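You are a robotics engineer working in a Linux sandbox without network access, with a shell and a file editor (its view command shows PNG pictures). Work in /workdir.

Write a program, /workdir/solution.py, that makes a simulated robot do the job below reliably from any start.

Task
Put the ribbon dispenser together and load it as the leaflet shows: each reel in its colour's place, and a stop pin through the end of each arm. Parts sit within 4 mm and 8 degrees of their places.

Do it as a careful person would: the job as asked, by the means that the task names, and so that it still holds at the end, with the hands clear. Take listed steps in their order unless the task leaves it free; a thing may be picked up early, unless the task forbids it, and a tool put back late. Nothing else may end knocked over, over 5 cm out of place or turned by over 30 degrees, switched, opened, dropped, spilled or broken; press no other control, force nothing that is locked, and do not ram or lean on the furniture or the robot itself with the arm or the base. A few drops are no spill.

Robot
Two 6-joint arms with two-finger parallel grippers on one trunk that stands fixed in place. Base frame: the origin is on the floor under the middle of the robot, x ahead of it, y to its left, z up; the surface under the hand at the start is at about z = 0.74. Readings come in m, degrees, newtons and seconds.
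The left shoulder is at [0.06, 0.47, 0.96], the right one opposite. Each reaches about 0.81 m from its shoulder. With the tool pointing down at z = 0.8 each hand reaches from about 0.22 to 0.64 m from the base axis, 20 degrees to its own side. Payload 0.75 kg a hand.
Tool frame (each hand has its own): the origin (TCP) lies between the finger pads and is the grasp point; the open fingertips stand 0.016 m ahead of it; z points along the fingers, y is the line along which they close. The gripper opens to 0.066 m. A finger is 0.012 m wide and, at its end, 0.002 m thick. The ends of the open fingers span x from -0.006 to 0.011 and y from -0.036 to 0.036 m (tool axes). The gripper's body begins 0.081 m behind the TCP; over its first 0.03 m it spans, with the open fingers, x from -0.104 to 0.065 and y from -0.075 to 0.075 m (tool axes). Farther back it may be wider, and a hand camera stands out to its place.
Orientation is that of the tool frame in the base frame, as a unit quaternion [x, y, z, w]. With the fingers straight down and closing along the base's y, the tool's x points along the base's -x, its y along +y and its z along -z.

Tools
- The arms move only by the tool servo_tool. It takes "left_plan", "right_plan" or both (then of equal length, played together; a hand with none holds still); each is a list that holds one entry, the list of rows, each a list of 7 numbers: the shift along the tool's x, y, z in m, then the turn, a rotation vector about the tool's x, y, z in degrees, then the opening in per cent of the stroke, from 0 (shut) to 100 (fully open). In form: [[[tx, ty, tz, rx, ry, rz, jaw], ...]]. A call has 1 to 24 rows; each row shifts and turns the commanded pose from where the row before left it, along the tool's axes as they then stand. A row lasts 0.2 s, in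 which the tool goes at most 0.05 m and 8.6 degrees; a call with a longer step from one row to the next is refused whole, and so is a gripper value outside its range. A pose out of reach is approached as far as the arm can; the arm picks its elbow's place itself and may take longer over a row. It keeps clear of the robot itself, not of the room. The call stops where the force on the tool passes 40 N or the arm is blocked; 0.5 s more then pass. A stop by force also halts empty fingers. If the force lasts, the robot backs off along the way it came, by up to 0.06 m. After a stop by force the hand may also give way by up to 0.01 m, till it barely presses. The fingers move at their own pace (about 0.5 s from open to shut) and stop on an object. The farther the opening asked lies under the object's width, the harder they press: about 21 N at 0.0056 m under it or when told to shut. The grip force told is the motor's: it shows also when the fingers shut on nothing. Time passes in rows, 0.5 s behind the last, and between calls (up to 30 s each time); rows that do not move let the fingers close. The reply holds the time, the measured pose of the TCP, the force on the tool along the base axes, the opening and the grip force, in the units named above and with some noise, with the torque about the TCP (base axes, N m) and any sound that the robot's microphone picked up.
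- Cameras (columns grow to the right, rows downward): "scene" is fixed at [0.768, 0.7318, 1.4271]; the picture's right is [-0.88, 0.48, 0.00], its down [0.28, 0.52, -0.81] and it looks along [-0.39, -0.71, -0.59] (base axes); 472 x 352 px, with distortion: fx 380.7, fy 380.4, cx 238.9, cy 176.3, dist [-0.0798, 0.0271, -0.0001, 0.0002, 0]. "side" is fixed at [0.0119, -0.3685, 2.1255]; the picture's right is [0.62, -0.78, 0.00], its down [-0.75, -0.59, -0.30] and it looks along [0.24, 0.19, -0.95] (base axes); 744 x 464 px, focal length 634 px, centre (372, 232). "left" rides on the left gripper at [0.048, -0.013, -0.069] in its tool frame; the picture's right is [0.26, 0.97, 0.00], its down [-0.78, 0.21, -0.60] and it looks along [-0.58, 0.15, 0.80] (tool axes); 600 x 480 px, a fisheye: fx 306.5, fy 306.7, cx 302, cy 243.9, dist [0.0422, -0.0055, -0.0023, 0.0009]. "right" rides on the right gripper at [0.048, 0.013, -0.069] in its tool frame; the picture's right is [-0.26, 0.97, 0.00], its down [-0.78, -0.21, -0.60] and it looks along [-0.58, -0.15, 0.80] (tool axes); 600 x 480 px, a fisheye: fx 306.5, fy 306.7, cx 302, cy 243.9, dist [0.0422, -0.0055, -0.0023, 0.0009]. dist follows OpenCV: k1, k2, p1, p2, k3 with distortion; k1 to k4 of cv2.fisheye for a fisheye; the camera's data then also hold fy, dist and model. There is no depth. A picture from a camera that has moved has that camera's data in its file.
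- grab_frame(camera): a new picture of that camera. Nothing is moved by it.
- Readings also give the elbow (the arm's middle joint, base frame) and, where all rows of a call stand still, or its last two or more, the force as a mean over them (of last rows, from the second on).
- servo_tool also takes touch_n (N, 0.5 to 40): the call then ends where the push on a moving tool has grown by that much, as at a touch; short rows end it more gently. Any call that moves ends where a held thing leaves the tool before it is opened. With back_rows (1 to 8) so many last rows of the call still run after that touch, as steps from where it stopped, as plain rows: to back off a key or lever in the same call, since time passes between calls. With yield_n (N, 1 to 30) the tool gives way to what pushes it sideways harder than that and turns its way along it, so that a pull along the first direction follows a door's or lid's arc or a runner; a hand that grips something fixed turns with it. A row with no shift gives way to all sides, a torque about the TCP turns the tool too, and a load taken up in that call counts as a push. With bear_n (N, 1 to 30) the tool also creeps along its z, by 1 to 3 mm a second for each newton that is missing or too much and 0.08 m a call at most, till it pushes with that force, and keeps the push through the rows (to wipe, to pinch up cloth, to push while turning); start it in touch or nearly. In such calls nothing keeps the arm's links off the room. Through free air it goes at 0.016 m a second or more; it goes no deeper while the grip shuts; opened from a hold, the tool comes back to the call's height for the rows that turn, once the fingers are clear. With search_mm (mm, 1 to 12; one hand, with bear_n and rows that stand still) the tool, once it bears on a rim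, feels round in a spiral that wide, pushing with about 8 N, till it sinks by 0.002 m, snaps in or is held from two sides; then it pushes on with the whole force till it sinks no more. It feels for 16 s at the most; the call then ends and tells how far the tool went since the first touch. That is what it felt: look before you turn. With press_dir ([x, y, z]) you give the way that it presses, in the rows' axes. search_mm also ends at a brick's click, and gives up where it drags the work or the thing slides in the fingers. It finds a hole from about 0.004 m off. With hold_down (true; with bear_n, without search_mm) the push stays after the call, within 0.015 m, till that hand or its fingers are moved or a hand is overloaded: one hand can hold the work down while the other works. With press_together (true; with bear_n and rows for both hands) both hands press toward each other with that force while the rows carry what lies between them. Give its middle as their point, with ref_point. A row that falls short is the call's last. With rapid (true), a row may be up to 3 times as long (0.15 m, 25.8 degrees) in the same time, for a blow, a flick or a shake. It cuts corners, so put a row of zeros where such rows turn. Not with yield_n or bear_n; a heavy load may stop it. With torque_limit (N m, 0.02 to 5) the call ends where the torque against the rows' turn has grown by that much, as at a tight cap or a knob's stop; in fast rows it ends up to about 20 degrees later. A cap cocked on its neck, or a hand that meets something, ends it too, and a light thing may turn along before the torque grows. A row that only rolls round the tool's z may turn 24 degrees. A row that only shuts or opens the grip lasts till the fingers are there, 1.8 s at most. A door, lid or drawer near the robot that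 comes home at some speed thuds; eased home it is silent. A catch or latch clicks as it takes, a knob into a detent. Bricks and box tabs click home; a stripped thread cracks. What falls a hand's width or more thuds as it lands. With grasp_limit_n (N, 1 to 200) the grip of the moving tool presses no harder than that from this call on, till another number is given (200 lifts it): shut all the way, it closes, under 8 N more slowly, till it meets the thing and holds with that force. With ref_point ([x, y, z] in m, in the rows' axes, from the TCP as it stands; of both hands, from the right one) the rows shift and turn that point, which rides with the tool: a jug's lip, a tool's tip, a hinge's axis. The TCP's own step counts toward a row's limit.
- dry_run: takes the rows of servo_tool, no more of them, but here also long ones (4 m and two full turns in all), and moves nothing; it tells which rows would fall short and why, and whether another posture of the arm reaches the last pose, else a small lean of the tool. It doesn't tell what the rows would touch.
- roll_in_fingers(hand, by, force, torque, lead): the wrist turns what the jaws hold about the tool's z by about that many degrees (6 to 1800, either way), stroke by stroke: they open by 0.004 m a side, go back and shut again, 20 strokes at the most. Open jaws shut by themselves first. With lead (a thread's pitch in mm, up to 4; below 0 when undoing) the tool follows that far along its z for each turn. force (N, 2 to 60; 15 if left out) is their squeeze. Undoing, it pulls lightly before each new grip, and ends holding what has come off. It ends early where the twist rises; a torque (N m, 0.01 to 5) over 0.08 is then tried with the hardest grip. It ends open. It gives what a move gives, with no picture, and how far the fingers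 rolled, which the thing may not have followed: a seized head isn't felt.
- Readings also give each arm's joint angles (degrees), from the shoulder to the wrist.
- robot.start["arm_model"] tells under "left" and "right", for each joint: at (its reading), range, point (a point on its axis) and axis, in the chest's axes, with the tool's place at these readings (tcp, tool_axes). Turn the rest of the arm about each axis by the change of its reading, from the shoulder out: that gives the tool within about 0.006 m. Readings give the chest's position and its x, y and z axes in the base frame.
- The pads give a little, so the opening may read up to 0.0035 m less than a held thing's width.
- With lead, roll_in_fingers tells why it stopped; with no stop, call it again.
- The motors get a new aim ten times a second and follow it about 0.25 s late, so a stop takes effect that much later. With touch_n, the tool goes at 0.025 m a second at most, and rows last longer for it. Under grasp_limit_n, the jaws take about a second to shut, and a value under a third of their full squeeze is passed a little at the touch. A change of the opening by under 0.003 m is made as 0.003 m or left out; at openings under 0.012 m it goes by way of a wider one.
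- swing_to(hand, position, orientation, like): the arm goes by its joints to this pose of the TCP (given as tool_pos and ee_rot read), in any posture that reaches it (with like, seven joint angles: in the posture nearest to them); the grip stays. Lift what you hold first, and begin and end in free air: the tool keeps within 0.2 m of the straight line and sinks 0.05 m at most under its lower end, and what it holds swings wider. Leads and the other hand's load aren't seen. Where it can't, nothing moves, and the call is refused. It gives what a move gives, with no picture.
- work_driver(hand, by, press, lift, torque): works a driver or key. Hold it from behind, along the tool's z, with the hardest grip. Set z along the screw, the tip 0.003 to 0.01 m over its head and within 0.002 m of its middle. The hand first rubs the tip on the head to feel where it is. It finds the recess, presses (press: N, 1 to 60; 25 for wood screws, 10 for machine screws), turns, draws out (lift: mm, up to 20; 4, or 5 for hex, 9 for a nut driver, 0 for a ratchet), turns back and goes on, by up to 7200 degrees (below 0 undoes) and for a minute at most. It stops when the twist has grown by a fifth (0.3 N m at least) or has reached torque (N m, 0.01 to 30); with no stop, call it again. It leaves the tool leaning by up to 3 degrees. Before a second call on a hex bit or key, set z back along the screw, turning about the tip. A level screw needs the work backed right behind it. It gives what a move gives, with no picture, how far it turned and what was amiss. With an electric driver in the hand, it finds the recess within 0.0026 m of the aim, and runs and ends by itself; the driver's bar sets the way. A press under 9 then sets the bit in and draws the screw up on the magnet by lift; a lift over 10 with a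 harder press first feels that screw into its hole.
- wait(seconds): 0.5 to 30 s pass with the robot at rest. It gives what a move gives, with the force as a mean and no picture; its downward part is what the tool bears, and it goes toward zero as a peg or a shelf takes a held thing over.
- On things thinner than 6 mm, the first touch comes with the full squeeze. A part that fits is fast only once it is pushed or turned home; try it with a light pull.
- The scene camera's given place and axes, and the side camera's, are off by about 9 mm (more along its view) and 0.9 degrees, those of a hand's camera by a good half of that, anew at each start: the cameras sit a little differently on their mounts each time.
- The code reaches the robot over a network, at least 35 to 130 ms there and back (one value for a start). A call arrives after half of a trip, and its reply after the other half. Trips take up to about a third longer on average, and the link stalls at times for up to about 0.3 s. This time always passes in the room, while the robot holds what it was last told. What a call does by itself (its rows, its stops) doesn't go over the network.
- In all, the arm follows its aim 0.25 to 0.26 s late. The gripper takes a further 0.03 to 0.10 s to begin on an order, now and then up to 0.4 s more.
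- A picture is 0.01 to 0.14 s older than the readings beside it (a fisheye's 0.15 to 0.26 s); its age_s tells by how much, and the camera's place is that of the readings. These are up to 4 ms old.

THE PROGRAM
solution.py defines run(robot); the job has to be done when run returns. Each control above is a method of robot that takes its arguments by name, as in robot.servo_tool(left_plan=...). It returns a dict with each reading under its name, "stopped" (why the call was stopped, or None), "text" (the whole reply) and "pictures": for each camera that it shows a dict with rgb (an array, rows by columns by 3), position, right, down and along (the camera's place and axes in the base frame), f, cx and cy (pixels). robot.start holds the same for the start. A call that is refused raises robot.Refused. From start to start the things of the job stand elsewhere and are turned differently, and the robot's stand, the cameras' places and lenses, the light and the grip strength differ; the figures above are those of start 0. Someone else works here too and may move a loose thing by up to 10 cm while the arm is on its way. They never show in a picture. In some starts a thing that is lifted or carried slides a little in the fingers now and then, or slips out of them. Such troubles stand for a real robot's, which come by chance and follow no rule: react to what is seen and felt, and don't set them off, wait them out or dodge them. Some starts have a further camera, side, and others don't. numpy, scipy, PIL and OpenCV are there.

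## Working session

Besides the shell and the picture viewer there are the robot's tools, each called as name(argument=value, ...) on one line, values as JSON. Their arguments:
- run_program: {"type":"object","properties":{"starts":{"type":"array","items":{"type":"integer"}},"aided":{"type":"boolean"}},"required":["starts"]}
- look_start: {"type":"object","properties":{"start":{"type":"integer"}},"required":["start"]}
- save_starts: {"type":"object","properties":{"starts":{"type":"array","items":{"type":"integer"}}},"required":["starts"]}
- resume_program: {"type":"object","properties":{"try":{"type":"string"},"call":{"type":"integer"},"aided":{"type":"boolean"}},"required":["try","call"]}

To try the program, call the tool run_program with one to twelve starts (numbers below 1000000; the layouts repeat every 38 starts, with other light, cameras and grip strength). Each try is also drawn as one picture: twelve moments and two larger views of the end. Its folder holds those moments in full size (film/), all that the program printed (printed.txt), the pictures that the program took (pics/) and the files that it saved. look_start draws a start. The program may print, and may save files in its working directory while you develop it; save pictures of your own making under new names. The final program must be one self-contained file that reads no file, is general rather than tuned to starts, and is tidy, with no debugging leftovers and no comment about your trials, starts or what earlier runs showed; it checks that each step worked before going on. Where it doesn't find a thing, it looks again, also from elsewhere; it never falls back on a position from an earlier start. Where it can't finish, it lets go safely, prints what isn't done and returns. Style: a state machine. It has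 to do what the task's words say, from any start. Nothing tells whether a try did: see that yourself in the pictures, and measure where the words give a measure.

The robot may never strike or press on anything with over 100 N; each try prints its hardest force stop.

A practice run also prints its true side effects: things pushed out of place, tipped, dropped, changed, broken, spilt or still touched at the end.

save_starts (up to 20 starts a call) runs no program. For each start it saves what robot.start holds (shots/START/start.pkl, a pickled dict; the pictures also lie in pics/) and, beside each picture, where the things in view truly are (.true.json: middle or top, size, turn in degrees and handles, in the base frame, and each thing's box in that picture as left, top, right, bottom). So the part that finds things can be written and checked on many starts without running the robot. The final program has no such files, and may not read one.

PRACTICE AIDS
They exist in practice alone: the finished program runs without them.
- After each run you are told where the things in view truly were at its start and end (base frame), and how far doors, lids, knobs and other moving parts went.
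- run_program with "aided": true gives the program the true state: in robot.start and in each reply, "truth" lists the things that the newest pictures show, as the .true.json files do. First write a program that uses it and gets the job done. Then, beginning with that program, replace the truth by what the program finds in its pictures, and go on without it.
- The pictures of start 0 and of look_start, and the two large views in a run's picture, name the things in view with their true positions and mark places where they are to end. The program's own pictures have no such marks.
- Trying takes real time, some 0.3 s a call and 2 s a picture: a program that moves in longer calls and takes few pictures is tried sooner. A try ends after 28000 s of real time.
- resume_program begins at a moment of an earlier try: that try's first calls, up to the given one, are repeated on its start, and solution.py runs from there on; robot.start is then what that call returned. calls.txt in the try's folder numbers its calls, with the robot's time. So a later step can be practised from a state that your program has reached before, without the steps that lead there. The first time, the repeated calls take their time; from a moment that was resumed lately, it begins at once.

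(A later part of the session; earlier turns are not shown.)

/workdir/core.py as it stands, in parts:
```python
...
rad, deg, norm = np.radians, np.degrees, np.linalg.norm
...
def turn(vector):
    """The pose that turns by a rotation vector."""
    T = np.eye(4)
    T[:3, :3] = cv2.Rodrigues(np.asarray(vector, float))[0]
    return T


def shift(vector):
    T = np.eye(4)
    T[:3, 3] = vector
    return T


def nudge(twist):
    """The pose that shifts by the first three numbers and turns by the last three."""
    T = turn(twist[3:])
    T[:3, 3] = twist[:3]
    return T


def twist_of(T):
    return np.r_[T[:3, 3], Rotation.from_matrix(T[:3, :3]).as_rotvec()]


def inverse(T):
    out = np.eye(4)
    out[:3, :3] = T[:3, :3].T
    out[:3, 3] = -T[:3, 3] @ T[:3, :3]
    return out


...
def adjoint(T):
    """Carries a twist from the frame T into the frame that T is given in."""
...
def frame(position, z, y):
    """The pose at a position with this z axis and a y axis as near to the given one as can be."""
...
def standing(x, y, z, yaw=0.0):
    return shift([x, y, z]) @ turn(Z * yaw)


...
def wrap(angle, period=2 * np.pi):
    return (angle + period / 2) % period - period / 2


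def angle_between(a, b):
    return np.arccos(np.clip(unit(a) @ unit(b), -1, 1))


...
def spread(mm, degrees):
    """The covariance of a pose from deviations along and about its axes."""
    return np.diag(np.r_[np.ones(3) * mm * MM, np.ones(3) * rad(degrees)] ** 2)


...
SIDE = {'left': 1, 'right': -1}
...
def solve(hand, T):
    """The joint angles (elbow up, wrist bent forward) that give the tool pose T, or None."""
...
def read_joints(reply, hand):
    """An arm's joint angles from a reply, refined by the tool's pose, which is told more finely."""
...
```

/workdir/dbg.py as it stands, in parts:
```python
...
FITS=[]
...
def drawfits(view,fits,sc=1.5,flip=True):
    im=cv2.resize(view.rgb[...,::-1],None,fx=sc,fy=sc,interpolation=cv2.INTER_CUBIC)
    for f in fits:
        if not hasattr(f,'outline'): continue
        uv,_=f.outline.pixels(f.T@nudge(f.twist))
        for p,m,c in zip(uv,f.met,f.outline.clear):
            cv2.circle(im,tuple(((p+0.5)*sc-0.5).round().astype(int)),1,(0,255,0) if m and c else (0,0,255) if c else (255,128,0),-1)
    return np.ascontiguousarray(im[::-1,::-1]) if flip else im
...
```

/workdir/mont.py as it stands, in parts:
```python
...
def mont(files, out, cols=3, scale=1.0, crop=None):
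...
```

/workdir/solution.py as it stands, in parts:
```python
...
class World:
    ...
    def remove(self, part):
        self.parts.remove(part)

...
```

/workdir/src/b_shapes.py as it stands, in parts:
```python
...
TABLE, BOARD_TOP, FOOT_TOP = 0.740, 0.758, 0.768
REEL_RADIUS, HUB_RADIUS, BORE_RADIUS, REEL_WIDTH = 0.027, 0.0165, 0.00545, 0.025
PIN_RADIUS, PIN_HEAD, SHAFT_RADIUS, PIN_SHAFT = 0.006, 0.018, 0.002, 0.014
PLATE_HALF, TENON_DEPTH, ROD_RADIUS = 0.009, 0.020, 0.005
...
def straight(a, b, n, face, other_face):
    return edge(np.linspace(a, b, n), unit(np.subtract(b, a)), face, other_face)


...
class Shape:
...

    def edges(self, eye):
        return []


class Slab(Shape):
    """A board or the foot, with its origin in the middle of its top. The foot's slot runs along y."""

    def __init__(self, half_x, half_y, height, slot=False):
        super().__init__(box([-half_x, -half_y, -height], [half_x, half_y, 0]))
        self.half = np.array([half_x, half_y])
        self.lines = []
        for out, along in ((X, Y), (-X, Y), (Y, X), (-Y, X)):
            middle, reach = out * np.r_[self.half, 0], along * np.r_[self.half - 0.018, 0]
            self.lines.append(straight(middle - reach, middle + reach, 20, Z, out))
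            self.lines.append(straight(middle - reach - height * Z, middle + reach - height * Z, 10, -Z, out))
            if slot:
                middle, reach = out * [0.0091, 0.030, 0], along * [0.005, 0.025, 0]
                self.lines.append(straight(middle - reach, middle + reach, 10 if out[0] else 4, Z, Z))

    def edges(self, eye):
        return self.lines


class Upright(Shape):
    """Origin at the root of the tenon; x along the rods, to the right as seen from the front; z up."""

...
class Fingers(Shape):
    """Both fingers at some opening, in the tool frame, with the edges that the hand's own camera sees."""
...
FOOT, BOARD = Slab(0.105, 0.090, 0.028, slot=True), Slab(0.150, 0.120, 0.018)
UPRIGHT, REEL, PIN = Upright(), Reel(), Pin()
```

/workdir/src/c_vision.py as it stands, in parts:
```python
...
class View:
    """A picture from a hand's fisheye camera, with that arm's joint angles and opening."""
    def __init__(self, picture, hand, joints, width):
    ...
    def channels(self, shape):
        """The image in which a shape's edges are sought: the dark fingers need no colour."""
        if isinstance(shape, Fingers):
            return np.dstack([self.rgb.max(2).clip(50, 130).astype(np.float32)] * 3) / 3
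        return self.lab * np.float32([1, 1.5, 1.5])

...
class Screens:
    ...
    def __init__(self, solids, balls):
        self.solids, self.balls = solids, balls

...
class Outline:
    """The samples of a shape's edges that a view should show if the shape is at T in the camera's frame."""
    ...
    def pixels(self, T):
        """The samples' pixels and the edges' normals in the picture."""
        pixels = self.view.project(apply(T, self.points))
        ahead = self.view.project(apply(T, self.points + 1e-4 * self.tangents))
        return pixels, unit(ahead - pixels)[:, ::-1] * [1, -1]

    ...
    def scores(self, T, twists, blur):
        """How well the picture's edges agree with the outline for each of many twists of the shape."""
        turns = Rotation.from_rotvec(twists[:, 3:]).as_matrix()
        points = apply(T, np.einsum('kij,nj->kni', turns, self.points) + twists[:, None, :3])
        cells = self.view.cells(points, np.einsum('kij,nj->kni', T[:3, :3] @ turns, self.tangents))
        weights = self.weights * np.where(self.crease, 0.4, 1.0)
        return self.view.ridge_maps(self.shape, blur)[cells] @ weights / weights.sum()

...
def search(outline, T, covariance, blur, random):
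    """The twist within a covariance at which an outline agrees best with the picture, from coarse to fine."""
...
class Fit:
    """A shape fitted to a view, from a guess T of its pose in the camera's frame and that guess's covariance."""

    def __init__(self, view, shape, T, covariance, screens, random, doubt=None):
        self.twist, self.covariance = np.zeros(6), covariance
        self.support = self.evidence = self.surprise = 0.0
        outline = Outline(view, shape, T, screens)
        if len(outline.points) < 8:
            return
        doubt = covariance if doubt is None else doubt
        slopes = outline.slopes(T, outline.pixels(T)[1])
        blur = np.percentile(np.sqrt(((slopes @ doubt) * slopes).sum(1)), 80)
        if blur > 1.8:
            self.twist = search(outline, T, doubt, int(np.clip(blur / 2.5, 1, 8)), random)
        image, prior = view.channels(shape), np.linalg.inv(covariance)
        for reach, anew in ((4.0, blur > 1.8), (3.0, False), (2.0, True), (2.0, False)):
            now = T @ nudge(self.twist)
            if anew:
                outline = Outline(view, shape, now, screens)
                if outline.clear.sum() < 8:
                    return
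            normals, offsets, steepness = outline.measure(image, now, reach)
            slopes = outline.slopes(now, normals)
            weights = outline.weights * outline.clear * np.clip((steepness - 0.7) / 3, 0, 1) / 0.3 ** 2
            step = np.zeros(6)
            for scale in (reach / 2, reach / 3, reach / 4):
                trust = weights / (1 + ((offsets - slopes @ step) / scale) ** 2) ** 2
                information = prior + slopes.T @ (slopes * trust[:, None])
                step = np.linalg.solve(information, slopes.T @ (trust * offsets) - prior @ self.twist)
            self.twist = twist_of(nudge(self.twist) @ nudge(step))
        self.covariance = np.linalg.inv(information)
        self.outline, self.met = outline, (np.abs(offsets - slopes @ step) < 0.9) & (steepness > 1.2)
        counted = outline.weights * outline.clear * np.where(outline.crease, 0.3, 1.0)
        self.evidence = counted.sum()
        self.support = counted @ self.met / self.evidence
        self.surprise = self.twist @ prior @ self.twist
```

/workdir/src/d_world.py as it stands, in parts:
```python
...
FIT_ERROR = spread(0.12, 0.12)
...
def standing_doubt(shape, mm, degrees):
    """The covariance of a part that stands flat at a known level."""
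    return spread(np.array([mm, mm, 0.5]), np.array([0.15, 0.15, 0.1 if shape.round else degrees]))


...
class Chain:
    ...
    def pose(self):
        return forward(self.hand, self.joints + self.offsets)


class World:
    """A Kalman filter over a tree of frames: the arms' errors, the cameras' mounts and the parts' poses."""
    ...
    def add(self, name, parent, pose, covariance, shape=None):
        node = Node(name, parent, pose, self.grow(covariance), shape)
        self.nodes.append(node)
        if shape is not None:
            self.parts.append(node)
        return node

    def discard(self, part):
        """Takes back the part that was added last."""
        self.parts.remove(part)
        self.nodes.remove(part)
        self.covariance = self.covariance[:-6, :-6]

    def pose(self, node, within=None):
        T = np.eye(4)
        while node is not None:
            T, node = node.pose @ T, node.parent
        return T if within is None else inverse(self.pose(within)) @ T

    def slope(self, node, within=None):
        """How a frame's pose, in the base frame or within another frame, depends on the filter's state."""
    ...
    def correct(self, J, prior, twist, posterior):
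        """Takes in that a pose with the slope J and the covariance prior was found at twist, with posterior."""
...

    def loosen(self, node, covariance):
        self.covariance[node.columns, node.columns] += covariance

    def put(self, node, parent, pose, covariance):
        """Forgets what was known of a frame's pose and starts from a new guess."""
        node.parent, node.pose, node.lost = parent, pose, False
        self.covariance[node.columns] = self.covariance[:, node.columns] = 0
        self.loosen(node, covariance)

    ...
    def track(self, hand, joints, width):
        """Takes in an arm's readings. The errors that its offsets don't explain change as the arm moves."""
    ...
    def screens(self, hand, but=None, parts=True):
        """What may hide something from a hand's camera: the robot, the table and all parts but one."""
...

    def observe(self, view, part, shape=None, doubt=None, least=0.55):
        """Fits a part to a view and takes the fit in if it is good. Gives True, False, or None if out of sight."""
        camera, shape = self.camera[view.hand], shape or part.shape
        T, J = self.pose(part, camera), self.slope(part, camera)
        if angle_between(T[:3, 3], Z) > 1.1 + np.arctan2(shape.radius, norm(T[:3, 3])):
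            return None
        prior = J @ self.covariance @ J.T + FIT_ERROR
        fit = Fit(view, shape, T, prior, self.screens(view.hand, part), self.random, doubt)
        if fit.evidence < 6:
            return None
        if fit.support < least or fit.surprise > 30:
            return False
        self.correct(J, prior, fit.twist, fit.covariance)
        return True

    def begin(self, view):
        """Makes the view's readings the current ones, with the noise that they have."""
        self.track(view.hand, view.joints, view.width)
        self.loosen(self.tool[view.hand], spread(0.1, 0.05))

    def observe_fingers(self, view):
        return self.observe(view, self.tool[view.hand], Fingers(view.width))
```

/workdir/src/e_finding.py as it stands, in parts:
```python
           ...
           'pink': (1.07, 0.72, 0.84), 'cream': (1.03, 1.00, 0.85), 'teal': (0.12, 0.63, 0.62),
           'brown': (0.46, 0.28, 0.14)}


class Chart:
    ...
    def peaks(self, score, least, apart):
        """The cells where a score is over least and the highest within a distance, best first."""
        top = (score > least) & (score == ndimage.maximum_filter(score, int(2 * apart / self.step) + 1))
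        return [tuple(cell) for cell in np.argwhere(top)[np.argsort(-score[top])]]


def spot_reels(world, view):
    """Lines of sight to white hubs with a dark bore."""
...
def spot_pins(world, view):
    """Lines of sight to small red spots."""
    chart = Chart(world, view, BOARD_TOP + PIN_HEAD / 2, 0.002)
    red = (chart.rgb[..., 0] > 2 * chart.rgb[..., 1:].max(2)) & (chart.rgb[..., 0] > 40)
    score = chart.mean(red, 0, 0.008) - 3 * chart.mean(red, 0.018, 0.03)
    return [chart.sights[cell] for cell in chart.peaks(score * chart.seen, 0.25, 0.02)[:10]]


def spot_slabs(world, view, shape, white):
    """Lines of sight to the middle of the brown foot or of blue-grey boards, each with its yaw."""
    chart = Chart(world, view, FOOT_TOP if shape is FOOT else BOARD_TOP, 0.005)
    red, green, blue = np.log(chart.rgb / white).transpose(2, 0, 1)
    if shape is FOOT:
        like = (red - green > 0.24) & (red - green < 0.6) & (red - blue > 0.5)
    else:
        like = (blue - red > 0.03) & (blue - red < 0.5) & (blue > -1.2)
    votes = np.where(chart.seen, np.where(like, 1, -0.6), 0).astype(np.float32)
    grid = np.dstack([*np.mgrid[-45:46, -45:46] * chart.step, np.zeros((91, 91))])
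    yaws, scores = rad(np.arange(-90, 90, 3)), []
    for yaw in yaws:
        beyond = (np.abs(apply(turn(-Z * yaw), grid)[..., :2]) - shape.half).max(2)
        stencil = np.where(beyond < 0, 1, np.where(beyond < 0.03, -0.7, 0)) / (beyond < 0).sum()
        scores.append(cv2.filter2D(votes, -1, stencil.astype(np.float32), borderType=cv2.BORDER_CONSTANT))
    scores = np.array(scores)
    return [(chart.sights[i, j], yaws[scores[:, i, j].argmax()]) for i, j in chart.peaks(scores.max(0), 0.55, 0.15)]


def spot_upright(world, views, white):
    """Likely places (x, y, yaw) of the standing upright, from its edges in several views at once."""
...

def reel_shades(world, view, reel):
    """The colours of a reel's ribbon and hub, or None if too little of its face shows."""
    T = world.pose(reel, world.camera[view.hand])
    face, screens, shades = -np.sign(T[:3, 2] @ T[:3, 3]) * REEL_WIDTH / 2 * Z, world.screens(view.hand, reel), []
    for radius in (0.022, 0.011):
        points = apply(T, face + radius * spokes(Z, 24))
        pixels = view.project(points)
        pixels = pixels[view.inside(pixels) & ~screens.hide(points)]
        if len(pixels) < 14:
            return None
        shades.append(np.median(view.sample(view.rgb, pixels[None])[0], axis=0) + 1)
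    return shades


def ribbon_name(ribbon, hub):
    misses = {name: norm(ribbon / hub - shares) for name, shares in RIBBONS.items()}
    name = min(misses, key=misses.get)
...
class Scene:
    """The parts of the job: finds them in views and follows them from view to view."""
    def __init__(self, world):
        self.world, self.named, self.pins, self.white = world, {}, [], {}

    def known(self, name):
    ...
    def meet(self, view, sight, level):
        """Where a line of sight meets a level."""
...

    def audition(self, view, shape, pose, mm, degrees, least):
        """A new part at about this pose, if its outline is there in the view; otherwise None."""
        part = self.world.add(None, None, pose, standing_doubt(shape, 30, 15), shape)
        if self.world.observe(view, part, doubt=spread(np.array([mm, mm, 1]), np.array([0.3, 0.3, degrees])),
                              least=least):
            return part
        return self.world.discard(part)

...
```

```bash
cd /workdir; cat src/f_motion.py src/z_dev.py build.py dbg.py t16.py exp1.py
```

```text
# ---------------------------------------------------------------- keeping clear

class Trouble(Exception):
    """A step can't be done or didn't work."""


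class Room:
    """What one arm, with what it holds, has to keep clear of as things stand now."""

    def __init__(self, world, hand, width=None, ignore=(), load=None):
        self.world, self.hand = world, hand
        held = [part for part in world.parts if part.parent is world.tool[hand]]
        loads = [(part.shape, part.pose) for part in held if part not in ignore] if load is None else [load]
        self.balls = np.vstack([hand_balls(world.chain[hand].width if width is None else width)]
                               + [carry(T, shape.balls) for shape, T in loads])
        solids = [np.array([[0, 0, 1, -TABLE]])] + list(world.fences)
        for part in world.parts:
            if part not in held and part not in ignore and not part.lost:
                T = world.pose(part)
                solids += [np.c_[planes[:, :3] @ T[:3, :3].T, planes[:, 3] - planes[:, :3] @ T[:3, :3].T @ T[:3, 3]]
                           for planes in part.shape.solids]
        self.planes = np.vstack(solids).astype(np.float32)
        self.starts = np.cumsum([0] + [len(planes) for planes in solids[:-1]])
        far = world.chain[OTHER[hand]]
        self.far = self.body(far.hand, far.joints, hand_balls(far.width))

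    def body(self, hand, joints, balls):
        return np.vstack([carry(self.world.tool_at(hand, joints), balls), arm_balls(hand, joints)])

    def gap(self, joints, apart=0.025):
        """The least distance from things at these joint angles; from the other arm, what is over apart."""
        balls = self.body(self.hand, joints, self.balls)
        heights = np.c_[balls[:, :3], np.ones(len(balls))].astype(np.float32) @ self.planes.T
        things = (np.maximum.reduceat(heights, self.starts, axis=1).min(1) - balls[:, 3]).min()
        arm = (cdist(balls[:, :3], self.far[:, :3]) - balls[:, 3:] - self.far[:, 3]).min()
        return min(things, arm - apart)

    def free(self, a, b, margin):
        """Whether the straight way of the joints is clear; near its ends it may be as tight as they are."""
        length = np.abs(b - a) @ LEVERS
        ends = self.gap(a) - 0.002, self.gap(b) - 0.002
        for s in np.linspace(0, 1, int(length / 0.02) + 2)[1:-1]:
            wanted = min(margin, ends[0] + 0.1 * s * length, ends[1] + 0.1 * (1 - s) * length)
            if self.gap(a + s * (b - a)) < wanted:
                return False
        return True

    def route(self, start, goal, margin=0.025):
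        """Joint angles to pass on the way to a goal, the goal included."""
        if self.free(start, goal, margin):
            return [goal]
        world, hand, random = self.world, self.hand, self.world.random
        ends = [world.tool_at(hand, q) for q in (start, goal)]
        for attempt in range(200):
            rise = min(0.03 + 0.02 * attempt, random.uniform(0.06, 0.25))
            scatter = min(0.004 * attempt, 0.08)
            vias = [world.joints_for(hand, shift(rise * (Z - 0.3 * T[:3, 2]) + scatter * random.standard_normal(3)) @ T
                                     @ turn(3 * scatter * random.standard_normal(3))) for T in ends]
            vias = [q for q in vias if q is not None and self.gap(q) > margin]
            for way in [[q] for q in vias] + [vias] * (len(vias) == 2):
                if all(self.free(a, b, margin) for a, b in zip([start] + way, way + [goal])):
                    return way + [goal]
        raise Trouble(f'no clear way for the {hand} arm')


# ---------------------------------------------------------------- driving the arms

LEVERS = np.array([0.6, 0.6, 0.45, 0.2, 0.22, 0.1])
PLAY = rad([0.36, 0.48, 0.46, 0.18, 0.18, 0.22])
SCATTER = rad([0.1, 0.11, 0.12, 0.1, 0.09, 0.12])


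def sag(q):
    """How far the command of each joint lies from where its own weight lets it rest."""
    wrist_radius = UPPER_ARM[0] * np.cos(q[1]) + UPPER_ARM[2] * np.sin(q[1]) + FOREARM * np.sin(q[1] + q[2])
    return rad([0.0, -2.3 * wrist_radius, -0.45, 0.0, -0.1, 0.0])


class Arm:
    """One arm. Its joints stick: each trails its command by its play, to either side of a slowly changing lag."""

    def __init__(self, rig, hand):
        self.rig, self.world, self.hand = rig, rig.world, hand
        self.tool, self.chain = self.world.tool[hand], self.world.chain[hand]
        self.command, self.lag = self.chain.joints.copy(), np.zeros(6)
        self.opening, self.command_known = STROKE, False

    @property
    def pose(self):
        return self.world.pose(self.tool)

    @property
    def force(self):
        reply = self.rig.reply
        return np.array(reply.get(self.hand + '_mean force', reply[self.hand + '_contact_force']))

    @property
    def width(self):
        return self.chain.width

    def at_rest(self):
        """The command at which the joints stay where they are without straining."""
        return self.chain.joints + sag(self.chain.joints) + self.lag

    def reach(self, T):
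        joints = self.world.joints_for(self.hand, T, 0.0)
        if joints is None:
            raise Trouble(f'out of reach for the {self.hand} arm')
        return joints

    def send(self, commands, **options):
        """Commands joint angles, as rows of tool steps. Gives whether all rows ran."""
        path = [self.command]
        for goal in commands:
            start = path[-1]
            step = twist_of(inverse(forward(self.hand, start)) @ forward(self.hand, goal))
            n = max(norm(step[:3]) / 0.03, norm(step[3:]) / rad(6), np.abs(goal - start).sum() / rad(12), 1)
            path += list(np.linspace(start, goal, int(np.ceil(n)) + 1)[1:])
        poses = [forward(self.hand, q) for q in path]
        steps = [twist_of(inverse(a) @ b) for a, b in zip(poses, poses[1:])]
        rows = [[*s[:3].tolist(), *deg(s[3:]).tolist(), float(100 * self.opening / STROKE)] for s in steps]
        for first in range(0, len(rows), 24):
            reply = self.rig.call('servo_tool', **{self.hand + '_plan': [rows[first:first + 24]]}, **options)
            self.command = path[min(first + 24, len(rows))]
            if reply['stopped'] or 'short' in reply['text']:
                self.command, self.command_known = self.at_rest(), False
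                return False
        if 'bear_n' in options or 'yield_n' in options:
            self.command, self.command_known = self.at_rest(), False
        return True

    def follow(self, path, free=True, **options):
        """Leads the joints through some angles, making up for their play. In free air the lag is learnt."""
        start = last = self.chain.joints.copy()
        lead, way, commands = self.command - start, np.zeros(6), []
        for joints in path:
            moving = np.abs(joints - last) > rad(0.02)
            way = np.where(moving, np.sign(joints - last), way)
            lead = np.where(moving, sag(joints) + self.lag + way * PLAY, lead)
            commands.append(joints + lead)
            last = np.where(moving, joints, last)
        done = self.send(commands, **options)
        if done and free and self.command_known:
            self.lag += 0.5 * (way != 0) * (self.command - self.at_rest() - way * PLAY)
        return done

    def glide(self, T, step=0.01, **options):
        """Moves the tool along a straight line."""
        return self.follow([self.reach(P) for P in line(self.pose, T, step)], **options)

    def anchor(self):
        """Makes the command known again by giving it as a pose in the base frame."""
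        T, s, q = forward(self.hand, self.command), SIDE[self.hand], deg(self.command).tolist()
        try:
            reply = self.rig.call('swing_to', hand=self.hand, position=T[:3, 3].tolist(),
                                  orientation=Rotation.from_matrix(T[:3, :3]).as_quat().tolist(),
                                  like=[-s * q[0], q[1], 0.0, q[2], -s * q[3], q[4], -s * q[5]])
            self.command_known = not reply['stopped']
        except self.rig.robot.Refused:
            self.command_known = False

    def travel(self, T, ignore=()):
        """Takes the tool through free air to a pose, round whatever stands in the way."""
        goal = self.reach(T)
        for _ in range(3):
            room = Room(self.world, self.hand, ignore=ignore)
            if not self.command_known and room.gap(self.chain.joints) > 0.015:
                self.anchor()
            way = room.route(self.chain.joints, goal)
            before = ([self.chain.joints] + way)[-2]
            rest = np.abs(goal - before) @ LEVERS
            ease = [goal + (before - goal) * left / rest for left in (0.03, 0.015, 0.005) if left < rest]
            if self.follow(way[:-1] + ease + [goal]):
                if not self.command_known and room.gap(self.chain.joints) > 0.015:
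                    self.anchor()
                return
        raise Trouble(f'the {self.hand} arm was stopped on its way')

    def miss(self, T, point):
        """The twist that takes a frame fixed in the tool to where it is when the tool is at T."""
        return twist_of(inverse(self.pose @ point) @ T @ point)

    def trim(self, T, point, tolerance, free=True):
        """One small step toward T, by those joints whose own scatter does the least harm to the point."""
        J = adjoint(inverse(point)) @ jacobian(self.hand, self.chain.joints) / tolerance[:, None]
        wanted, best = self.miss(T, point) / tolerance, (np.inf, None)
        for used in itertools.product((False, True), repeat=6):
            part = J * used
            step = np.linalg.solve(part.T @ part + np.eye(6) / rad(8) ** 2, part.T @ wanted)
            cost = norm(part @ step - wanted) ** 2 + norm(part * SCATTER) ** 2
            best = min(best, (cost, step), key=lambda pair: pair[0])
        return self.follow([self.chain.joints + best[1] * k for k in (0.6, 1.0)], free)

    def settle(self, T, mm=1.0, degrees=1.5, point=np.eye(4), tries=6):
        """Trims until a frame fixed in the tool is within the tolerances, given along and about its own axes."""
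        tolerance = np.sqrt(np.diag(spread(np.array(mm), np.array(degrees))))
        for _ in range(tries):
            if np.abs(self.miss(T, point) / tolerance).max() < 1:
                return True
            self.trim(T, point, tolerance)
        return np.abs(self.miss(T, point) / tolerance).max() < 1

    def grip(self, opening, force=200):
        self.opening = float(np.clip(opening, 0, STROKE))
        self.send([self.command], grasp_limit_n=force)


class Rig:
    """The robot's controls, with every reply passed on to the estimate."""

    def __init__(self, robot, world):
        self.robot, self.world = robot, world
        self.take(robot.start)
        self.arms = {hand: Arm(self, hand) for hand in SIDE}

    def take(self, reply):
        self.reply = reply
        for hand in SIDE:
            self.world.track(hand, read_joints(reply, hand), reply[hand + '_gripper_width'])

    def call(self, tool, **arguments):
        self.take(getattr(self.robot, tool)(**arguments))
        return self.reply

    def view(self, hand):
        """A picture from a hand's camera, taken when the arms are at rest."""
        self.call('wait', seconds=0.5)
        picture = self.robot.grab_frame(camera=hand)['pictures'][hand]
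        chain = self.world.chain[hand]
        view = View(picture, hand, chain.joints, chain.width)
        self.world.begin(view)
        return view
import pickle,os,time,sys
np.set_printoptions(suppress=True,linewidth=200,precision=2)
def sd(C): s=np.sqrt(np.abs(np.diag(C))); return np.r_[s[:3]*1000,deg(s[3:])].round(2)
def tw(t): return np.r_[t[:3]*1000,deg(t[3:])].round(2)
import sys,glob
src=''.join(open(f).read() for f in sorted(glob.glob('/workdir/src/[a-y]_*.py')))
open('/workdir/core.py','w').write(src)
if len(sys.argv)>1:
    if sys.argv[1]=='final': open('/workdir/solution.py','w').write(src)
    else: open('/workdir/solution.py','w').write(src+'\n\n'+open('/workdir/src/z_dev.py').read()+'\n\n'+open(sys.argv[1]).read())
import core,cv2,numpy as np
from core import *
from mont import mont
FITS=[]
_init=core.Fit.__init__
def _rec(self,view,shape,T,*a,**k):
    _init(self,view,shape,T,*a,**k); self.T=T; self.view=view; self.shape=shape; FITS.append(self)
core.Fit.__init__=_rec
def drawfits(view,fits,sc=1.5,flip=True):
    im=cv2.resize(view.rgb[...,::-1],None,fx=sc,fy=sc,interpolation=cv2.INTER_CUBIC)
    for f in fits:
        if not hasattr(f,'outline'): continue
        uv,_=f.outline.pixels(f.T@nudge(f.twist))
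        for p,m,c in zip(uv,f.met,f.outline.clear):
            cv2.circle(im,tuple(((p+0.5)*sc-0.5).round().astype(int)),1,(0,255,0) if m and c else (0,0,255) if c else (255,128,0),-1)
    return np.ascontiguousarray(im[::-1,::-1]) if flip else im
rjoints=read_joints
def sd(C): s=np.sqrt(np.diag(C)); return np.r_[s[:3]*1000,deg(s[3:])].round(2)
def tw(t): return np.r_[t[:3]*1000,deg(t[3:])].round(2)
from dbg import *
import pickle,json,time,sys
np.set_printoptions(suppress=True,linewidth=200,precision=2)
for st in sys.argv[1:]:
    V=pickle.load(open(f'runs/010_start{st}/views.pkl','rb'));W=World();S=Scene(W);ims=[];views=[];t0=time.time()
    for i in (1,2,3,0,4,6,7,8,5,9):
        pic,h,r=V[i];FITS.clear()
        for k in SIDE: W.track(k,read_joints(r,k),r[k+'_gripper_width'])
        v=View(pic,h,read_joints(r,h),r[h+'_gripper_width']); W.begin(v); W.observe_fingers(v)
        o=S.follow(v); S.find_reels(v); S.find_slabs(v); S.find_pins(v); views.append(v)
        print(i,'%.1f'%(time.time()-t0),[p.name for p in o if o[p] is False],len(S.named),len(S.pins),end='|'); ims.append(drawfits(v,FITS,1))
        if i==0:
            print(np.round(spot_upright(W,views,S.white['left']),3)*[1,1,57.3]); S.find_upright(views)
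    print()
    for p in W.parts:
        if p.shape not in(REEL,PIN) or p.name in('red','green','pin'): print(p.name,tw(twist_of(p.pose))[[0,1,2,5]],sd(W.doubt(p))[[0,1,5]],end='; ')
    print([deg(W.chain[h].offsets) for h in SIDE])
mont([ims[i] for i in (0,1,2,5,6,8)],'v/a.png',3,1)
def run(robot):
    W=World(); rig=Rig(robot,W); V=[]
    def tp(x,y,z,tilt,yaw): return shift([x,y,z])@turn(Z*rad(yaw))@turn(Y*rad(-tilt))@frame(0*Z,-Z,Y)
    def snap(h):
        rig.call('wait',seconds=0.5); g=robot.grab_frame(camera=h); V.append((g['pictures'][h],h,{k:v for k,v in rig.reply.items() if k not in('pictures','text')}))
    rig.arms['right'].travel(tp(0.25,-0.42,1.05,0,20))
    for h,s in SIDE.items():
        a=rig.arms[h]
        for (x,y,z,t,yaw),w in zip([(0.38,0.08,1.02,-10,-10),(0.30,0.30,1.03,-10,0),(0.45,0.32,1.02,-15,15),(0.50,0.22,1.02,-5,-50),(0.25,0.42,1.05,0,-20)],(66,66,66,66,30)):
            a.opening=w*MM; T=tp(x,s*y,z,t,s*yaw); a.travel(T); print(h,tw(a.miss(T,np.eye(4))),a.command_known,deg(a.lag)); snap(h)
    pickle.dump(V,open('views.pkl','wb'))
    a=rig.arms['left']; T=tp(0.4,0.15,0.95,10,-30); a.travel(T); P=shift(0.03*Z)
    for k in range(6):
        T=T@shift(W.random.uniform(-.004,.004,3)); n=[]
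        for i in range(6):
            m=a.miss(T,P); n.append(tw(m)[:3])
            if np.abs(m[:2]).max()<0.0003 and abs(m[2])<0.0015: break
            a.trim(T,P,np.r_[.0003,.0003,.0015,rad(1.5),rad(1.5),rad(3)])
        print(*n,tw(m)[3:])
```

View /workdir/start0/pics/000_scene.png

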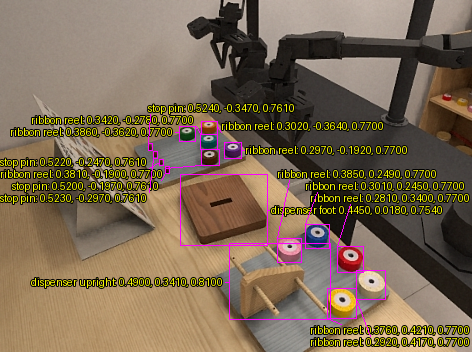

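```bash
cd /workdir; python3 build.py; nproc; free -g | head -2; python3 t16.py 8; python3 - <<'E'
import json
for t in json.load(open('/workdir/shots/8/pics/'+sorted(__import__('os').listdir('/workdir/shots/8/pics'))[0].replace('.json','.true.json') if 0 else __import__('glob').glob('/workdir/shots/8/pics/*scene*.true.json')[0])) if 1 else []:
    print(t if isinstance(t,str) else {k:t[k] for k in t if k!='box'})
E
```

```text
2
               total        used        free      shared  buff/cache   available
Mem:               3           0           3           0           0           3
1 1.4 [] 4 0|2 3.1 [] 6 0|3 4.4 [] 7 0|0 5.2 [] 8 0|[[  0.69   0.26 155.97]]
4 15.1 [] 9 0|6 16.5 [] 9 0|7 17.8 ['foot', 'purple'] 11 0|8 20.4 ['foot', 'purple', 'green'] 13 0|5 21.7 ['foot', 'purple', 'teal', 'orange', 'green'] 13 0|9 22.5 ['orange', 'green', 'teal'] 13 0|
red [451.74 310.28 770.28   0.  ] [1.62 1.65 0.1 ]; left board [523.87 296.67 758.31  -9.69] [1.66 1.69 0.24]; foot [556.63 -26.2  768.25 -85.63] [1.76 1.99 0.28]; upright [690.3  263.84 759.86 154.9 ] [1.76 1.96 0.27]; green [ 445.49 -329.95  770.26   -0.  ] [2.16 2.09 0.1 ]; [array([-0.38,  0.35, -0.21, -0.44,  1.24, -1.38]), array([ 2.41,  0.48, -1.1 ,  6.22,  4.93, -1.04])]
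time_s
things
```

View /workdir/v/a.png

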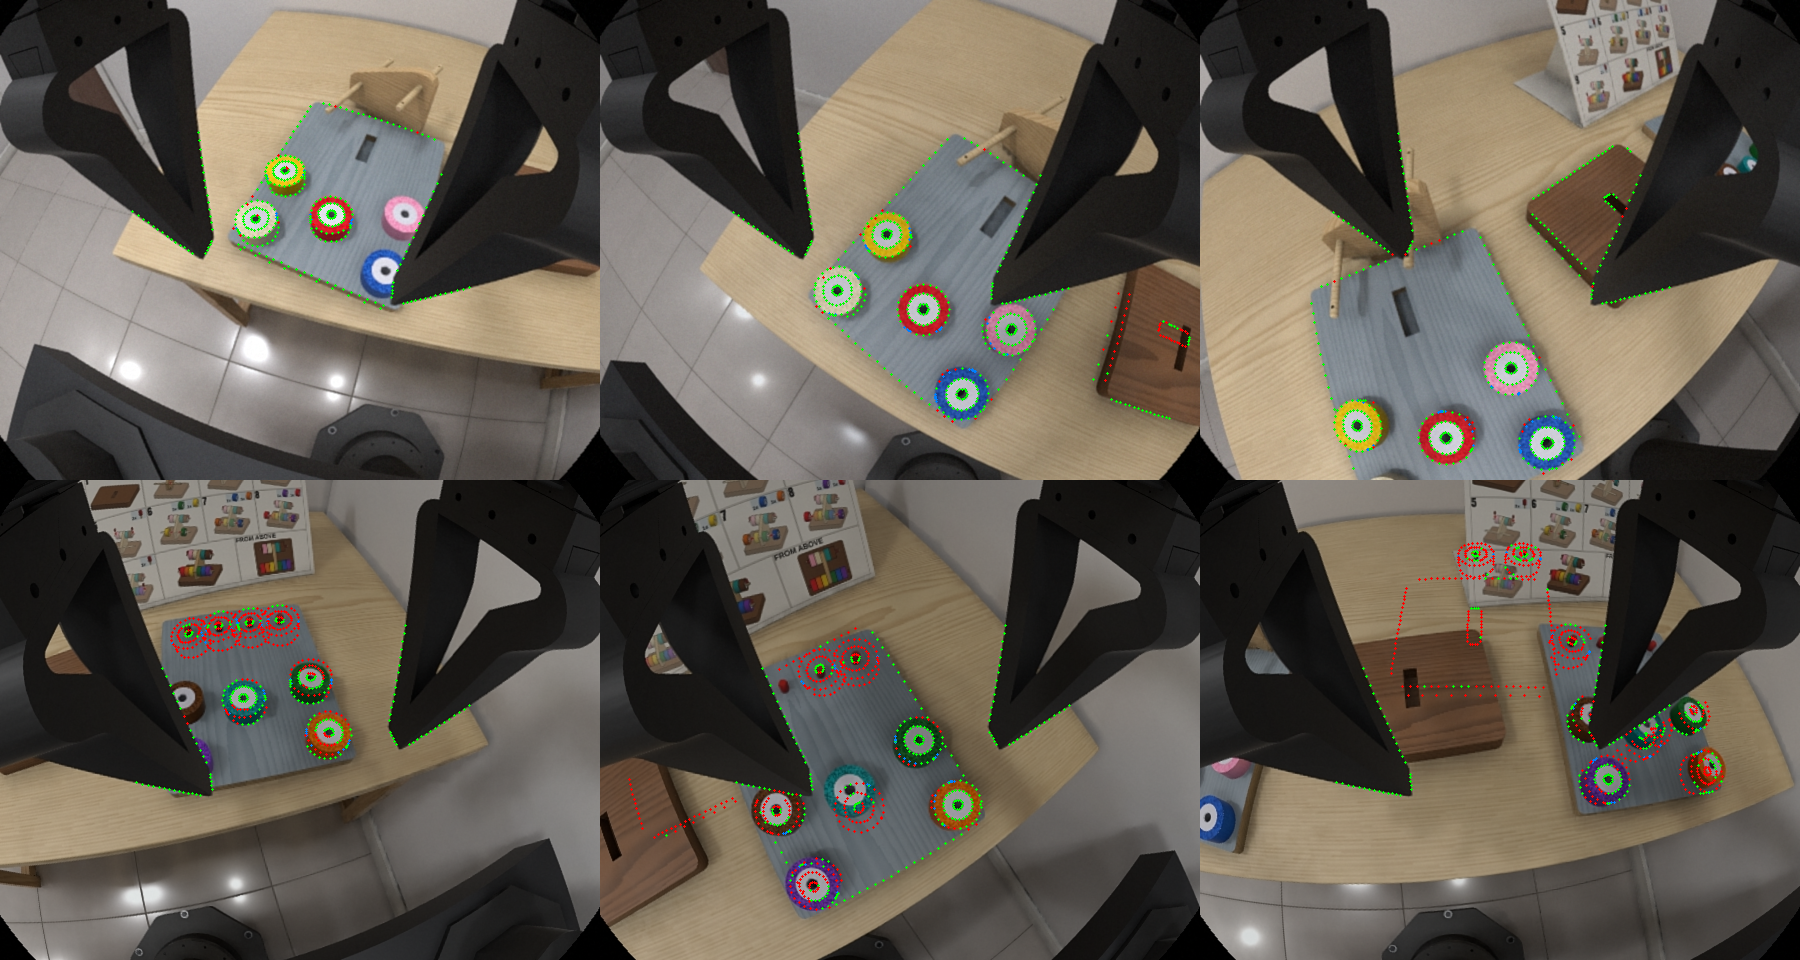

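```bash
cd /workdir; python3 - <<'E'
import re
p='src/d_world.py'; s=open(p).read()
old=s[s.index('    def discard(self, part):'):s.index('    def pose(self, node, within=None):')]
new='''    def discard(self, part):
        self.parts.remove(part)
        self.nodes.remove(part)
        self.covariance = np.delete(np.delete(self.covariance, part.columns, 0), part.columns, 1)
        for node in self.nodes:
            if node.columns.start > part.columns.start:
                node.columns = slice(node.columns.start - 6, node.columns.start)

'''
s=s.replace(old,new)
old=s[s.index('    def loosen(self, node, covariance):'):s.index('    def put(self')]
new='''    def merge(self, part, double):
        """If a double of a part was found where that part may be, takes in that both are one, and drops it."""
        offset = self.pose(double, part)
        if part.shape.round:
            offset = frame(offset[:3, 3], offset[:3, 2], offset[:3, 1])
        seen = np.diag([1, 1, 1, 0, 0, 0 if part.shape.round else 1])
        twist = twist_of(offset)
        twist[5] = wrap(twist[5], np.pi)
        twist = seen @ twist
        J = self.slope(double, part)
        noise = spread(0.5, 0.3) + (np.eye(6) - seen)
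        prior = J @ self.covariance @ J.T + 1e-12 * np.eye(6)
        twist = adjoint(turn(-twist_of(offset)[3:])) @ twist
        if twist @ np.linalg.solve(prior + noise, twist) > 25:
            return False
        gain = prior @ np.linalg.inv(prior + noise)
        self.correct(J, prior, -gain @ twist, prior - gain @ prior)
        self.discard(double)
        return True

    def loosen(self, node, covariance):
        self.covariance[node.columns, node.columns] += covariance

'''
open(p,'w').write(s)
E
python3 -c "
import json,glob
print(json.dumps(json.load(open(glob.glob('/workdir/shots/8/pics/*scene*.true.json')[0]))['things'][:3]))"
```

```text
[{"name": "dispenser foot", "centre": [0.566, -0.017, 0.754], "size": [0.21, 0.18, 0.028], "yaw": -85.0, "tilt": 0, "foot_top_z": [0.74, 0.768], "box": [160, 153, 229, 209]}, {"name": "dispenser upright", "centre": [0.695, 0.274, 0.806], "size": [0.208, 0.144, 0.132], "yaw": 156.0, "tilt": 0, "foot_top_z": [0.74, 0.872], "box": [82, 174, 130, 238]}, {"name": "ribbon reel", "centre": [0.51, 0.396, 0.77], "size": [0.053, 0.053, 0.025], "yaw": -99.0, "tilt": 0, "foot_top_z": [0.758, 0.783], "box": [99, 262, 120, 282]}]
```

```bash
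cd /workdir; python3 - <<'E'
p='src/d_world.py'; s=open(p).read()
old=s[s.index('    def observe(self, view, part'):s.index('    def begin(self, view):')]
new='''    def fit(self, view, part, shape=None, doubt=None, guess=None):
        """Fits a part to a view, searching within a doubt or starting from a guess in the camera's frame."""
        camera = self.camera[view.hand]
        T, J = self.pose(part, camera), self.slope(part, camera)
        start = None if guess is None else twist_of(inverse(T) @ part.shape.nearest(guess, T))
        fit = Fit(view, shape or part.shape, T, J @ self.covariance @ J.T + FIT_ERROR, self.screens(view.hand, part),
                  self.random, doubt, start)
        fit.slope = J
        return fit

    def accept(self, fit, least=0.55):
        """Takes a fit in if it is good. Gives True, False, or None if the part is out of sight."""
        if fit.evidence < 6:
            return None
        if fit.support < least or fit.surprise > 30:
            return False
        self.correct(fit.slope, fit.prior, fit.twist, fit.covariance)
        return True

    def observe(self, view, part, **options):
        place = self.pose(part, self.camera[view.hand])[:3, 3]
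        if angle_between(place, Z) > 1.1 + np.arctan2(part.shape.radius, norm(place)):
            return None
        return self.accept(self.fit(view, part, **options))

'''
s=s.replace(old,new)
s=s.replace("return self.observe(view, self.tool[view.hand], Fingers(view.width))","return self.accept(self.fit(view, self.tool[view.hand], Fingers(view.width)))")
open(p,'w').write(s)

p='src/c_vision.py'; s=open(p).read()
old=s[s.index('    def __init__(self, view, shape, T, covariance, screens, random, doubt=None):'):s.index('            now = T @ nudge(self.twist)')]
new='''    def __init__(self, view, shape, T, covariance, screens, random, doubt=None, start=None):
        self.twist, self.prior, self.covariance = np.zeros(6), covariance, covariance
        self.support = self.evidence = self.surprise = 0.0
        if start is not None:
            self.twist = start
        else:
            outline = Outline(view, shape, T, screens)
            if len(outline.points) < 8:
                return
            doubt = covariance if doubt is None else doubt
            slopes = outline.slopes(T, outline.pixels(T)[1])
            blur = np.percentile(np.sqrt(((slopes @ doubt) * slopes).sum(1)), 80)
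            if blur > 1.8:
                self.twist = search(outline, T, doubt, int(np.clip(blur / 2.5, 1, 8)), random)
        image, prior = view.channels(shape), np.linalg.inv(covariance)
        for reach, anew in ((4.0, self.twist.any()), (3.0, False), (2.0, True), (2.0, False)):
'''
s=s.replace(old,new)
s=s.replace("        self.covariance = np.linalg.inv(information)\n","        self.pose, self.covariance = T @ nudge(self.twist), np.linalg.inv(information)\n")
open(p,'w').write(s)

p='src/b_shapes.py'; s=open(p).read()
s=s.replace('''    def edges(self, eye):
        return []

''','''    def edges(self, eye):
        return []

    def nearest(self, T, other):
        """Of the poses in which the part looks as it does at T, the one nearest to another pose."""
        return frame(T[:3, 3], T[:3, 2], other[:3, 1]) if self.round else T

''')
s=s.replace('''                self.lines.append(straight(middle - reach, middle + reach, 10 if out[0] else 4, Z, Z))

    def edges(self, eye):
        return self.lines
''','''                self.lines.append(straight(middle - reach, middle + reach, 10 if out[0] else 4, Z, Z))

    def edges(self, eye):
        return self.lines

    def nearest(self, T, other):
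        return T if T[:3, 0] @ other[:3, 0] > 0 else T @ turn(np.pi * Z)
''')
open(p,'w').write(s)

p='src/e_finding.py'; s=open(p).read()
old=s[s.index('def reel_shades(world'):s.index('    for radius in (0.022, 0.011):')]
new='''def reel_shades(view, T, screens):
    """The colours of the ribbon and the hub of a reel at T, or None if too little of its face shows."""
    face, shades = -np.sign(T[:3, 2] @ T[:3, 3]) * REEL_WIDTH / 2 * Z, []
'''
s=s.replace(old,new)
old=s[s.index('    def audition(self'):]
new='''    def candidate(self, view, shape, pose, mm, degrees):
        """A new part at about this pose, and its fit to a view."""
        part = self.world.add(None, None, pose, standing_doubt(shape, 30, 15), shape)
        return part, self.world.fit(view, part, doubt=spread(np.array([mm, mm, 1]), np.array([0.3, 0.3, degrees])))

    def enrol(self, view, name, part, fit):
        """Takes a candidate for the known part of its name or, if that can't be there, in its place."""
        world, old = self.world, self.named.get(name)
        if old is not None:
            part.lost = True
            if old.parent is not None or not old.lost and world.accept(world.fit(view, old, guess=fit.pose)):
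                self.outcome[old] = old.parent is None
                return world.discard(part)
            part.lost = False
        if not world.accept(fit):
            return world.discard(part)
        if old is not None:
            world.discard(old)
        part.name, self.named[name], self.outcome[part] = name, part, True

    def explained(self, point, shape, distance):
        """Whether a part of this shape that was just seen lies near a point."""
        return any(part.shape is shape and self.outcome.get(part) and norm(self.world.pose(part)[:2, 3] - point[:2]) < distance
                   for part in self.world.parts)

    def find_reels(self, view):
        for sight in spot_reels(self.world, view):
            point = self.meet(view, sight, BOARD_TOP + REEL_WIDTH)
            if self.explained(point, REEL, 0.03):
                continue
            boards_known = all(self.known(hand + ' board') for hand in SIDE)
            ground = self.ground(point) if boards_known else BOARD_TOP
            point = self.meet(view, sight, ground + REEL_WIDTH) - REEL_WIDTH / 2 * Z
            reel, fit = self.candidate(view, REEL, shift(point), 2, 0)
            shades = fit.support > 0.75 and reel_shades(view, fit.pose, self.world.screens(view.hand, parts=False))
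            name = shades and ribbon_name(*shades)
            if name:
                self.white[view.hand] = shades[1]
                self.enrol(view, name, reel, fit)
            else:
                self.world.discard(reel)

    def find_slabs(self, view):
        for shape, level, names in ((FOOT, FOOT_TOP, ['foot']), (BOARD, BOARD_TOP, ['left board', 'right board'])):
            if view.hand not in self.white or all(self.outcome.get(self.named.get(name)) for name in names):
                continue
            for sight, yaw in spot_slabs(self.world, view, shape, self.white[view.hand]):
                point = self.meet(view, sight, level)
                if not self.explained(point, shape, 0.1):
                    slab, fit = self.candidate(view, shape, standing(*point, yaw), 6, 2)
                    if fit.support > 0.7 and fit.evidence > 14:
                        self.enrol(view, names[0] if point[1] > 0 else names[-1], slab, fit)
                    else:
                        self.world.discard(slab)

    def find_pins(self, view):
        for sight in spot_pins(self.world, view) if sum(map(self.known, PINS)) < len(PINS) else ():
            point = self.meet(view, sight, BOARD_TOP + PIN_HEAD / 2) - PIN_HEAD / 2 * Z
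            near = [part for part in self.world.parts if part.shape in (PIN, REEL) and not part.lost
                    and norm(self.world.pose(part)[:3, 3] - point) < part.shape.radius + 0.005]
            names = [name for name in PINS if not self.known(name)]
            if near or not names or self.ground(point) == TABLE:
                continue
            pin, fit = self.candidate(view, PIN, shift(point), 2, 0)
            if fit.support > 0.6:
                self.enrol(view, names[0], pin, fit)
            else:
                self.world.discard(pin)

    def find_upright(self, views):
        """Looks for the upright in several views of one camera; it stands on the table or in a board's slot."""
        world = self.world
        if 'upright' in self.named:
            world.discard(self.named.pop('upright'))
        for x, y, yaw in spot_upright(world, views, self.white[views[0].hand]):
            level = TABLE + TENON_DEPTH + (0.004 if self.ground([x, y, 0]) > TABLE else 0)
            part = world.add('upright', None, standing(x, y, level, yaw), standing_doubt(UPRIGHT, 3, 2), UPRIGHT)
            votes = []
            for view in views:
                world.begin(view)
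                votes.append(world.observe(view, part))
            if votes.count(True) > max(1, votes.count(False)):
                self.named['upright'] = part
                return
            world.discard(part)

    def follow(self, view, but=()):
        """Fits the parts near the camera whose places are sure enough not to be mixed up, the large ones first."""
        world, camera = self.world, self.world.camera[view.hand]
        distances = {part: norm(world.pose(part, camera)[:3, 3]) for part in world.parts}
        for part in sorted(distances, key=lambda part: (not isinstance(part.shape, Slab), distances[part])):
            if (not part.lost and part not in but and self.outcome.get(part) is None
                    and distances[part] < (0.3 if part.shape is PIN else 0.5)
                    and np.trace(world.doubt(part, camera)[:3, :3]) < 0.011 ** 2):
                self.outcome[part] = world.observe(view, part)

    def scan(self, view):
        """Follows what is known in a view, and looks for what is new or has been moved."""
        self.outcome = {}
        self.follow(view)
        self.find_reels(view)
        self.find_slabs(view)
        self.follow(view)
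        self.find_pins(view)
'''
s=s.replace(old,new)
s=s.replace("self.world, self.named, self.pins, self.white = world, {}, [], {}","self.world, self.named, self.white, self.outcome = world, {}, {}, {}")
s=s.replace("           'brown': (0.46, 0.28, 0.14)}\n","           'brown': (0.46, 0.28, 0.14)}\nPINS = ['first pin', 'second pin', 'third pin', 'fourth pin']\n")
s=s.replace("chart.peaks(scores.max(0), 0.55, 0.15)","chart.peaks(scores.max(0), 0.4, 0.15)")
open(p,'w').write(s)
E
cat > t16.py <<'E'
from dbg import *
import pickle,json,time,sys,glob
np.set_printoptions(suppress=True,linewidth=200,precision=2)
def truth(st):
    T={}
    for f in glob.glob(f'shots/{st}/pics/*.true.json'):
        for t in json.load(open(f))['things']: T[t['name'],tuple(t['centre'])]=t
    return list(T.values())
def errs(W,st):
    tr=truth(st); out=[]
    for p in W.parts:
        key={REEL:'reel',PIN:'pin',FOOT:'foot',UPRIGHT:'upright'}.get(p.shape)
        if key:
            c=[np.array(t['centre']) for t in tr if key in t['name']]; P=W.pose(p)[:3,3]
            e=min((P-x for x in c),key=lambda d:norm(d[:2])); out.append(f"{p.name[:4]} {e[0]*1000:.0f},{e[1]*1000:.0f}")
    return '; '.join(out)
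if __name__=='__main__':
  for st in sys.argv[1:]:
    V=pickle.load(open(f'runs/010_start{st}/views.pkl','rb'));W=World();S=Scene(W);ims=[];views=[];t0=time.time()
    for i in (1,2,3,0,4,6,7,8,5,9):
        pic,h,r=V[i];FITS.clear()
        for k in SIDE: W.track(k,read_joints(r,k),r[k+'_gripper_width'])
        v=View(pic,h,read_joints(r,h),r[h+'_gripper_width']); W.begin(v); W.observe_fingers(v)
        S.scan(v); views.append(v); o=S.outcome
        print(i,'%.1f'%(time.time()-t0),[p.name for p in o if o[p] is False],len(S.named),end='|'); ims.append(drawfits(v,FITS,1))
        if i==0: S.find_upright(views)
    print(); print(errs(W,st)); print([deg(W.chain[h].offsets) for h in SIDE])
    for rep in range(2):
        for h in SIDE: W.loosen(W.chain[h],np.diag(rad([0.8, 1, 1.2, 2, 2.5, 2.5]) ** 2)/25); W.loosen(W.camera[h],spread(0.7,0.1))
        for p in W.parts: W.loosen(p,standing_doubt(p.shape,3,0.5)*np.diag([1,1,0,0,0,1]))
        for v in views:
            FITS.clear(); W.begin(v); W.observe_fingers(v); S.outcome={}; S.follow(v)
        print(errs(W,st)); print([deg(W.chain[h].offsets) for h in SIDE]); break
  mont([ims[i] for i in (0,1,2,5,6,8)],'v/a.png',3,1)
E
python3 build.py; python3 t16.py 8 20 15
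```

```text
1 2.1 [] 3|2 5.0 [] 5|3 7.2 [] 6|0 8.3 [] 7|4 16.3 [] 8|6 19.0 [] 11|7 22.0 [] 11|8 23.9 [] 12|5 25.1 [] 12|9 26.4 [] 12|
crea -2,-1; yell -2,-1; red -2,-1; blue -3,-1; pink -3,-2; foot -3,-3; purp -3,-3; upri -2,-2; teal -2,-3; oran -3,-3; gree -3,-3; brow -3,-3
[array([ 0.17,  0.34, -0.17, -0.39,  1.22, -1.36]), array([ 1.  ,  0.74, -0.55, -3.76,  0.82,  3.96])]
crea -2,-1; yell -2,-2; red -2,-2; blue -3,-2; pink -3,-2; foot -4,-3; purp -3,-3; upri -1,-3; teal -3,-3; oran -4,-3; gree -3,-4; brow -3,-3
[array([ 0.13,  0.42, -0.21, -0.36,  1.22, -1.33]), array([ 1.1 ,  0.8 , -0.58, -3.88,  0.9 ,  4.02])]
1 2.1 [] 6|2 3.7 [] 6|3 5.7 [] 7|0 7.2 [] 8|4 16.0 [] 9|6 18.9 [] 18|7 20.5 ['right board'] 18|8 23.1 [] 18|5 24.2 [] 18|9 26.4 [] 18|
yell 4,-1; blue 4,-1; crea 3,-1; red 3,-1; pink 4,-1; foot 5,-1; purp 5,-3; upri 4,-0; brow 5,-3; teal 6,-3; oran 6,-4; gree 6,-4; firs 5,-2; seco 8,-3; thir 4,-2; four 6,-2
[array([ 0.28,  0.25,  0.05, -0.5 , -1.04, -1.18]), array([ 0.12,  0.54, -0.8 ,  0.04, -2.04, -3.4 ])]
yell 4,-1; blue 4,-1; crea 3,-1; red 3,-1; pink 4,-1; foot 5,-1; purp 5,-3; upri 4,-0; brow 5,-2; teal 6,-3; oran 6,-3; gree 6,-3; firs 5,-2; seco 8,-3; thir 4,-1; four 6,-2
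[array([ 0.33,  0.3 ,  0.09, -0.5 , -1.11, -1.09]), array([ 0.14,  0.48, -0.5 ,  0.03, -2.34, -3.42])]
1 2.6 [] 4|2 5.8 [] 5|3 7.9 [] 5|0 9.6 [] 5|4 19.3 [] 6|6 22.2 [] 11|7 24.4 [] 11|8 26.7 [] 11|5 28.9 [] 12|9 31.3 [] 12|
crea -9,1; red -9,1; yell -9,2; blue -8,1; pink -8,1; upri -6,4; purp -3,-1; teal -3,-1; oran -2,-1; gree -2,-1; brow -3,0; foot -5,1
[array([ 0.41, -0.54,  0.46, -0.14,  3.09, -1.23]), array([ 0.85, -0.41,  0.33, -0.95, -0.37,  1.95])]
crea -10,2; red -9,1; yell -10,3; blue -8,1; pink -8,2; upri -7,5; purp -4,-0; teal -3,-0; oran -3,-1; gree -2,-0; brow -4,1; foot -6,2
[array([ 0.54, -0.23,  0.35, -0.15,  3.15, -1.13]), array([ 1.01, -0.27,  0.22, -1.01, -0.32,  2.07])]
```

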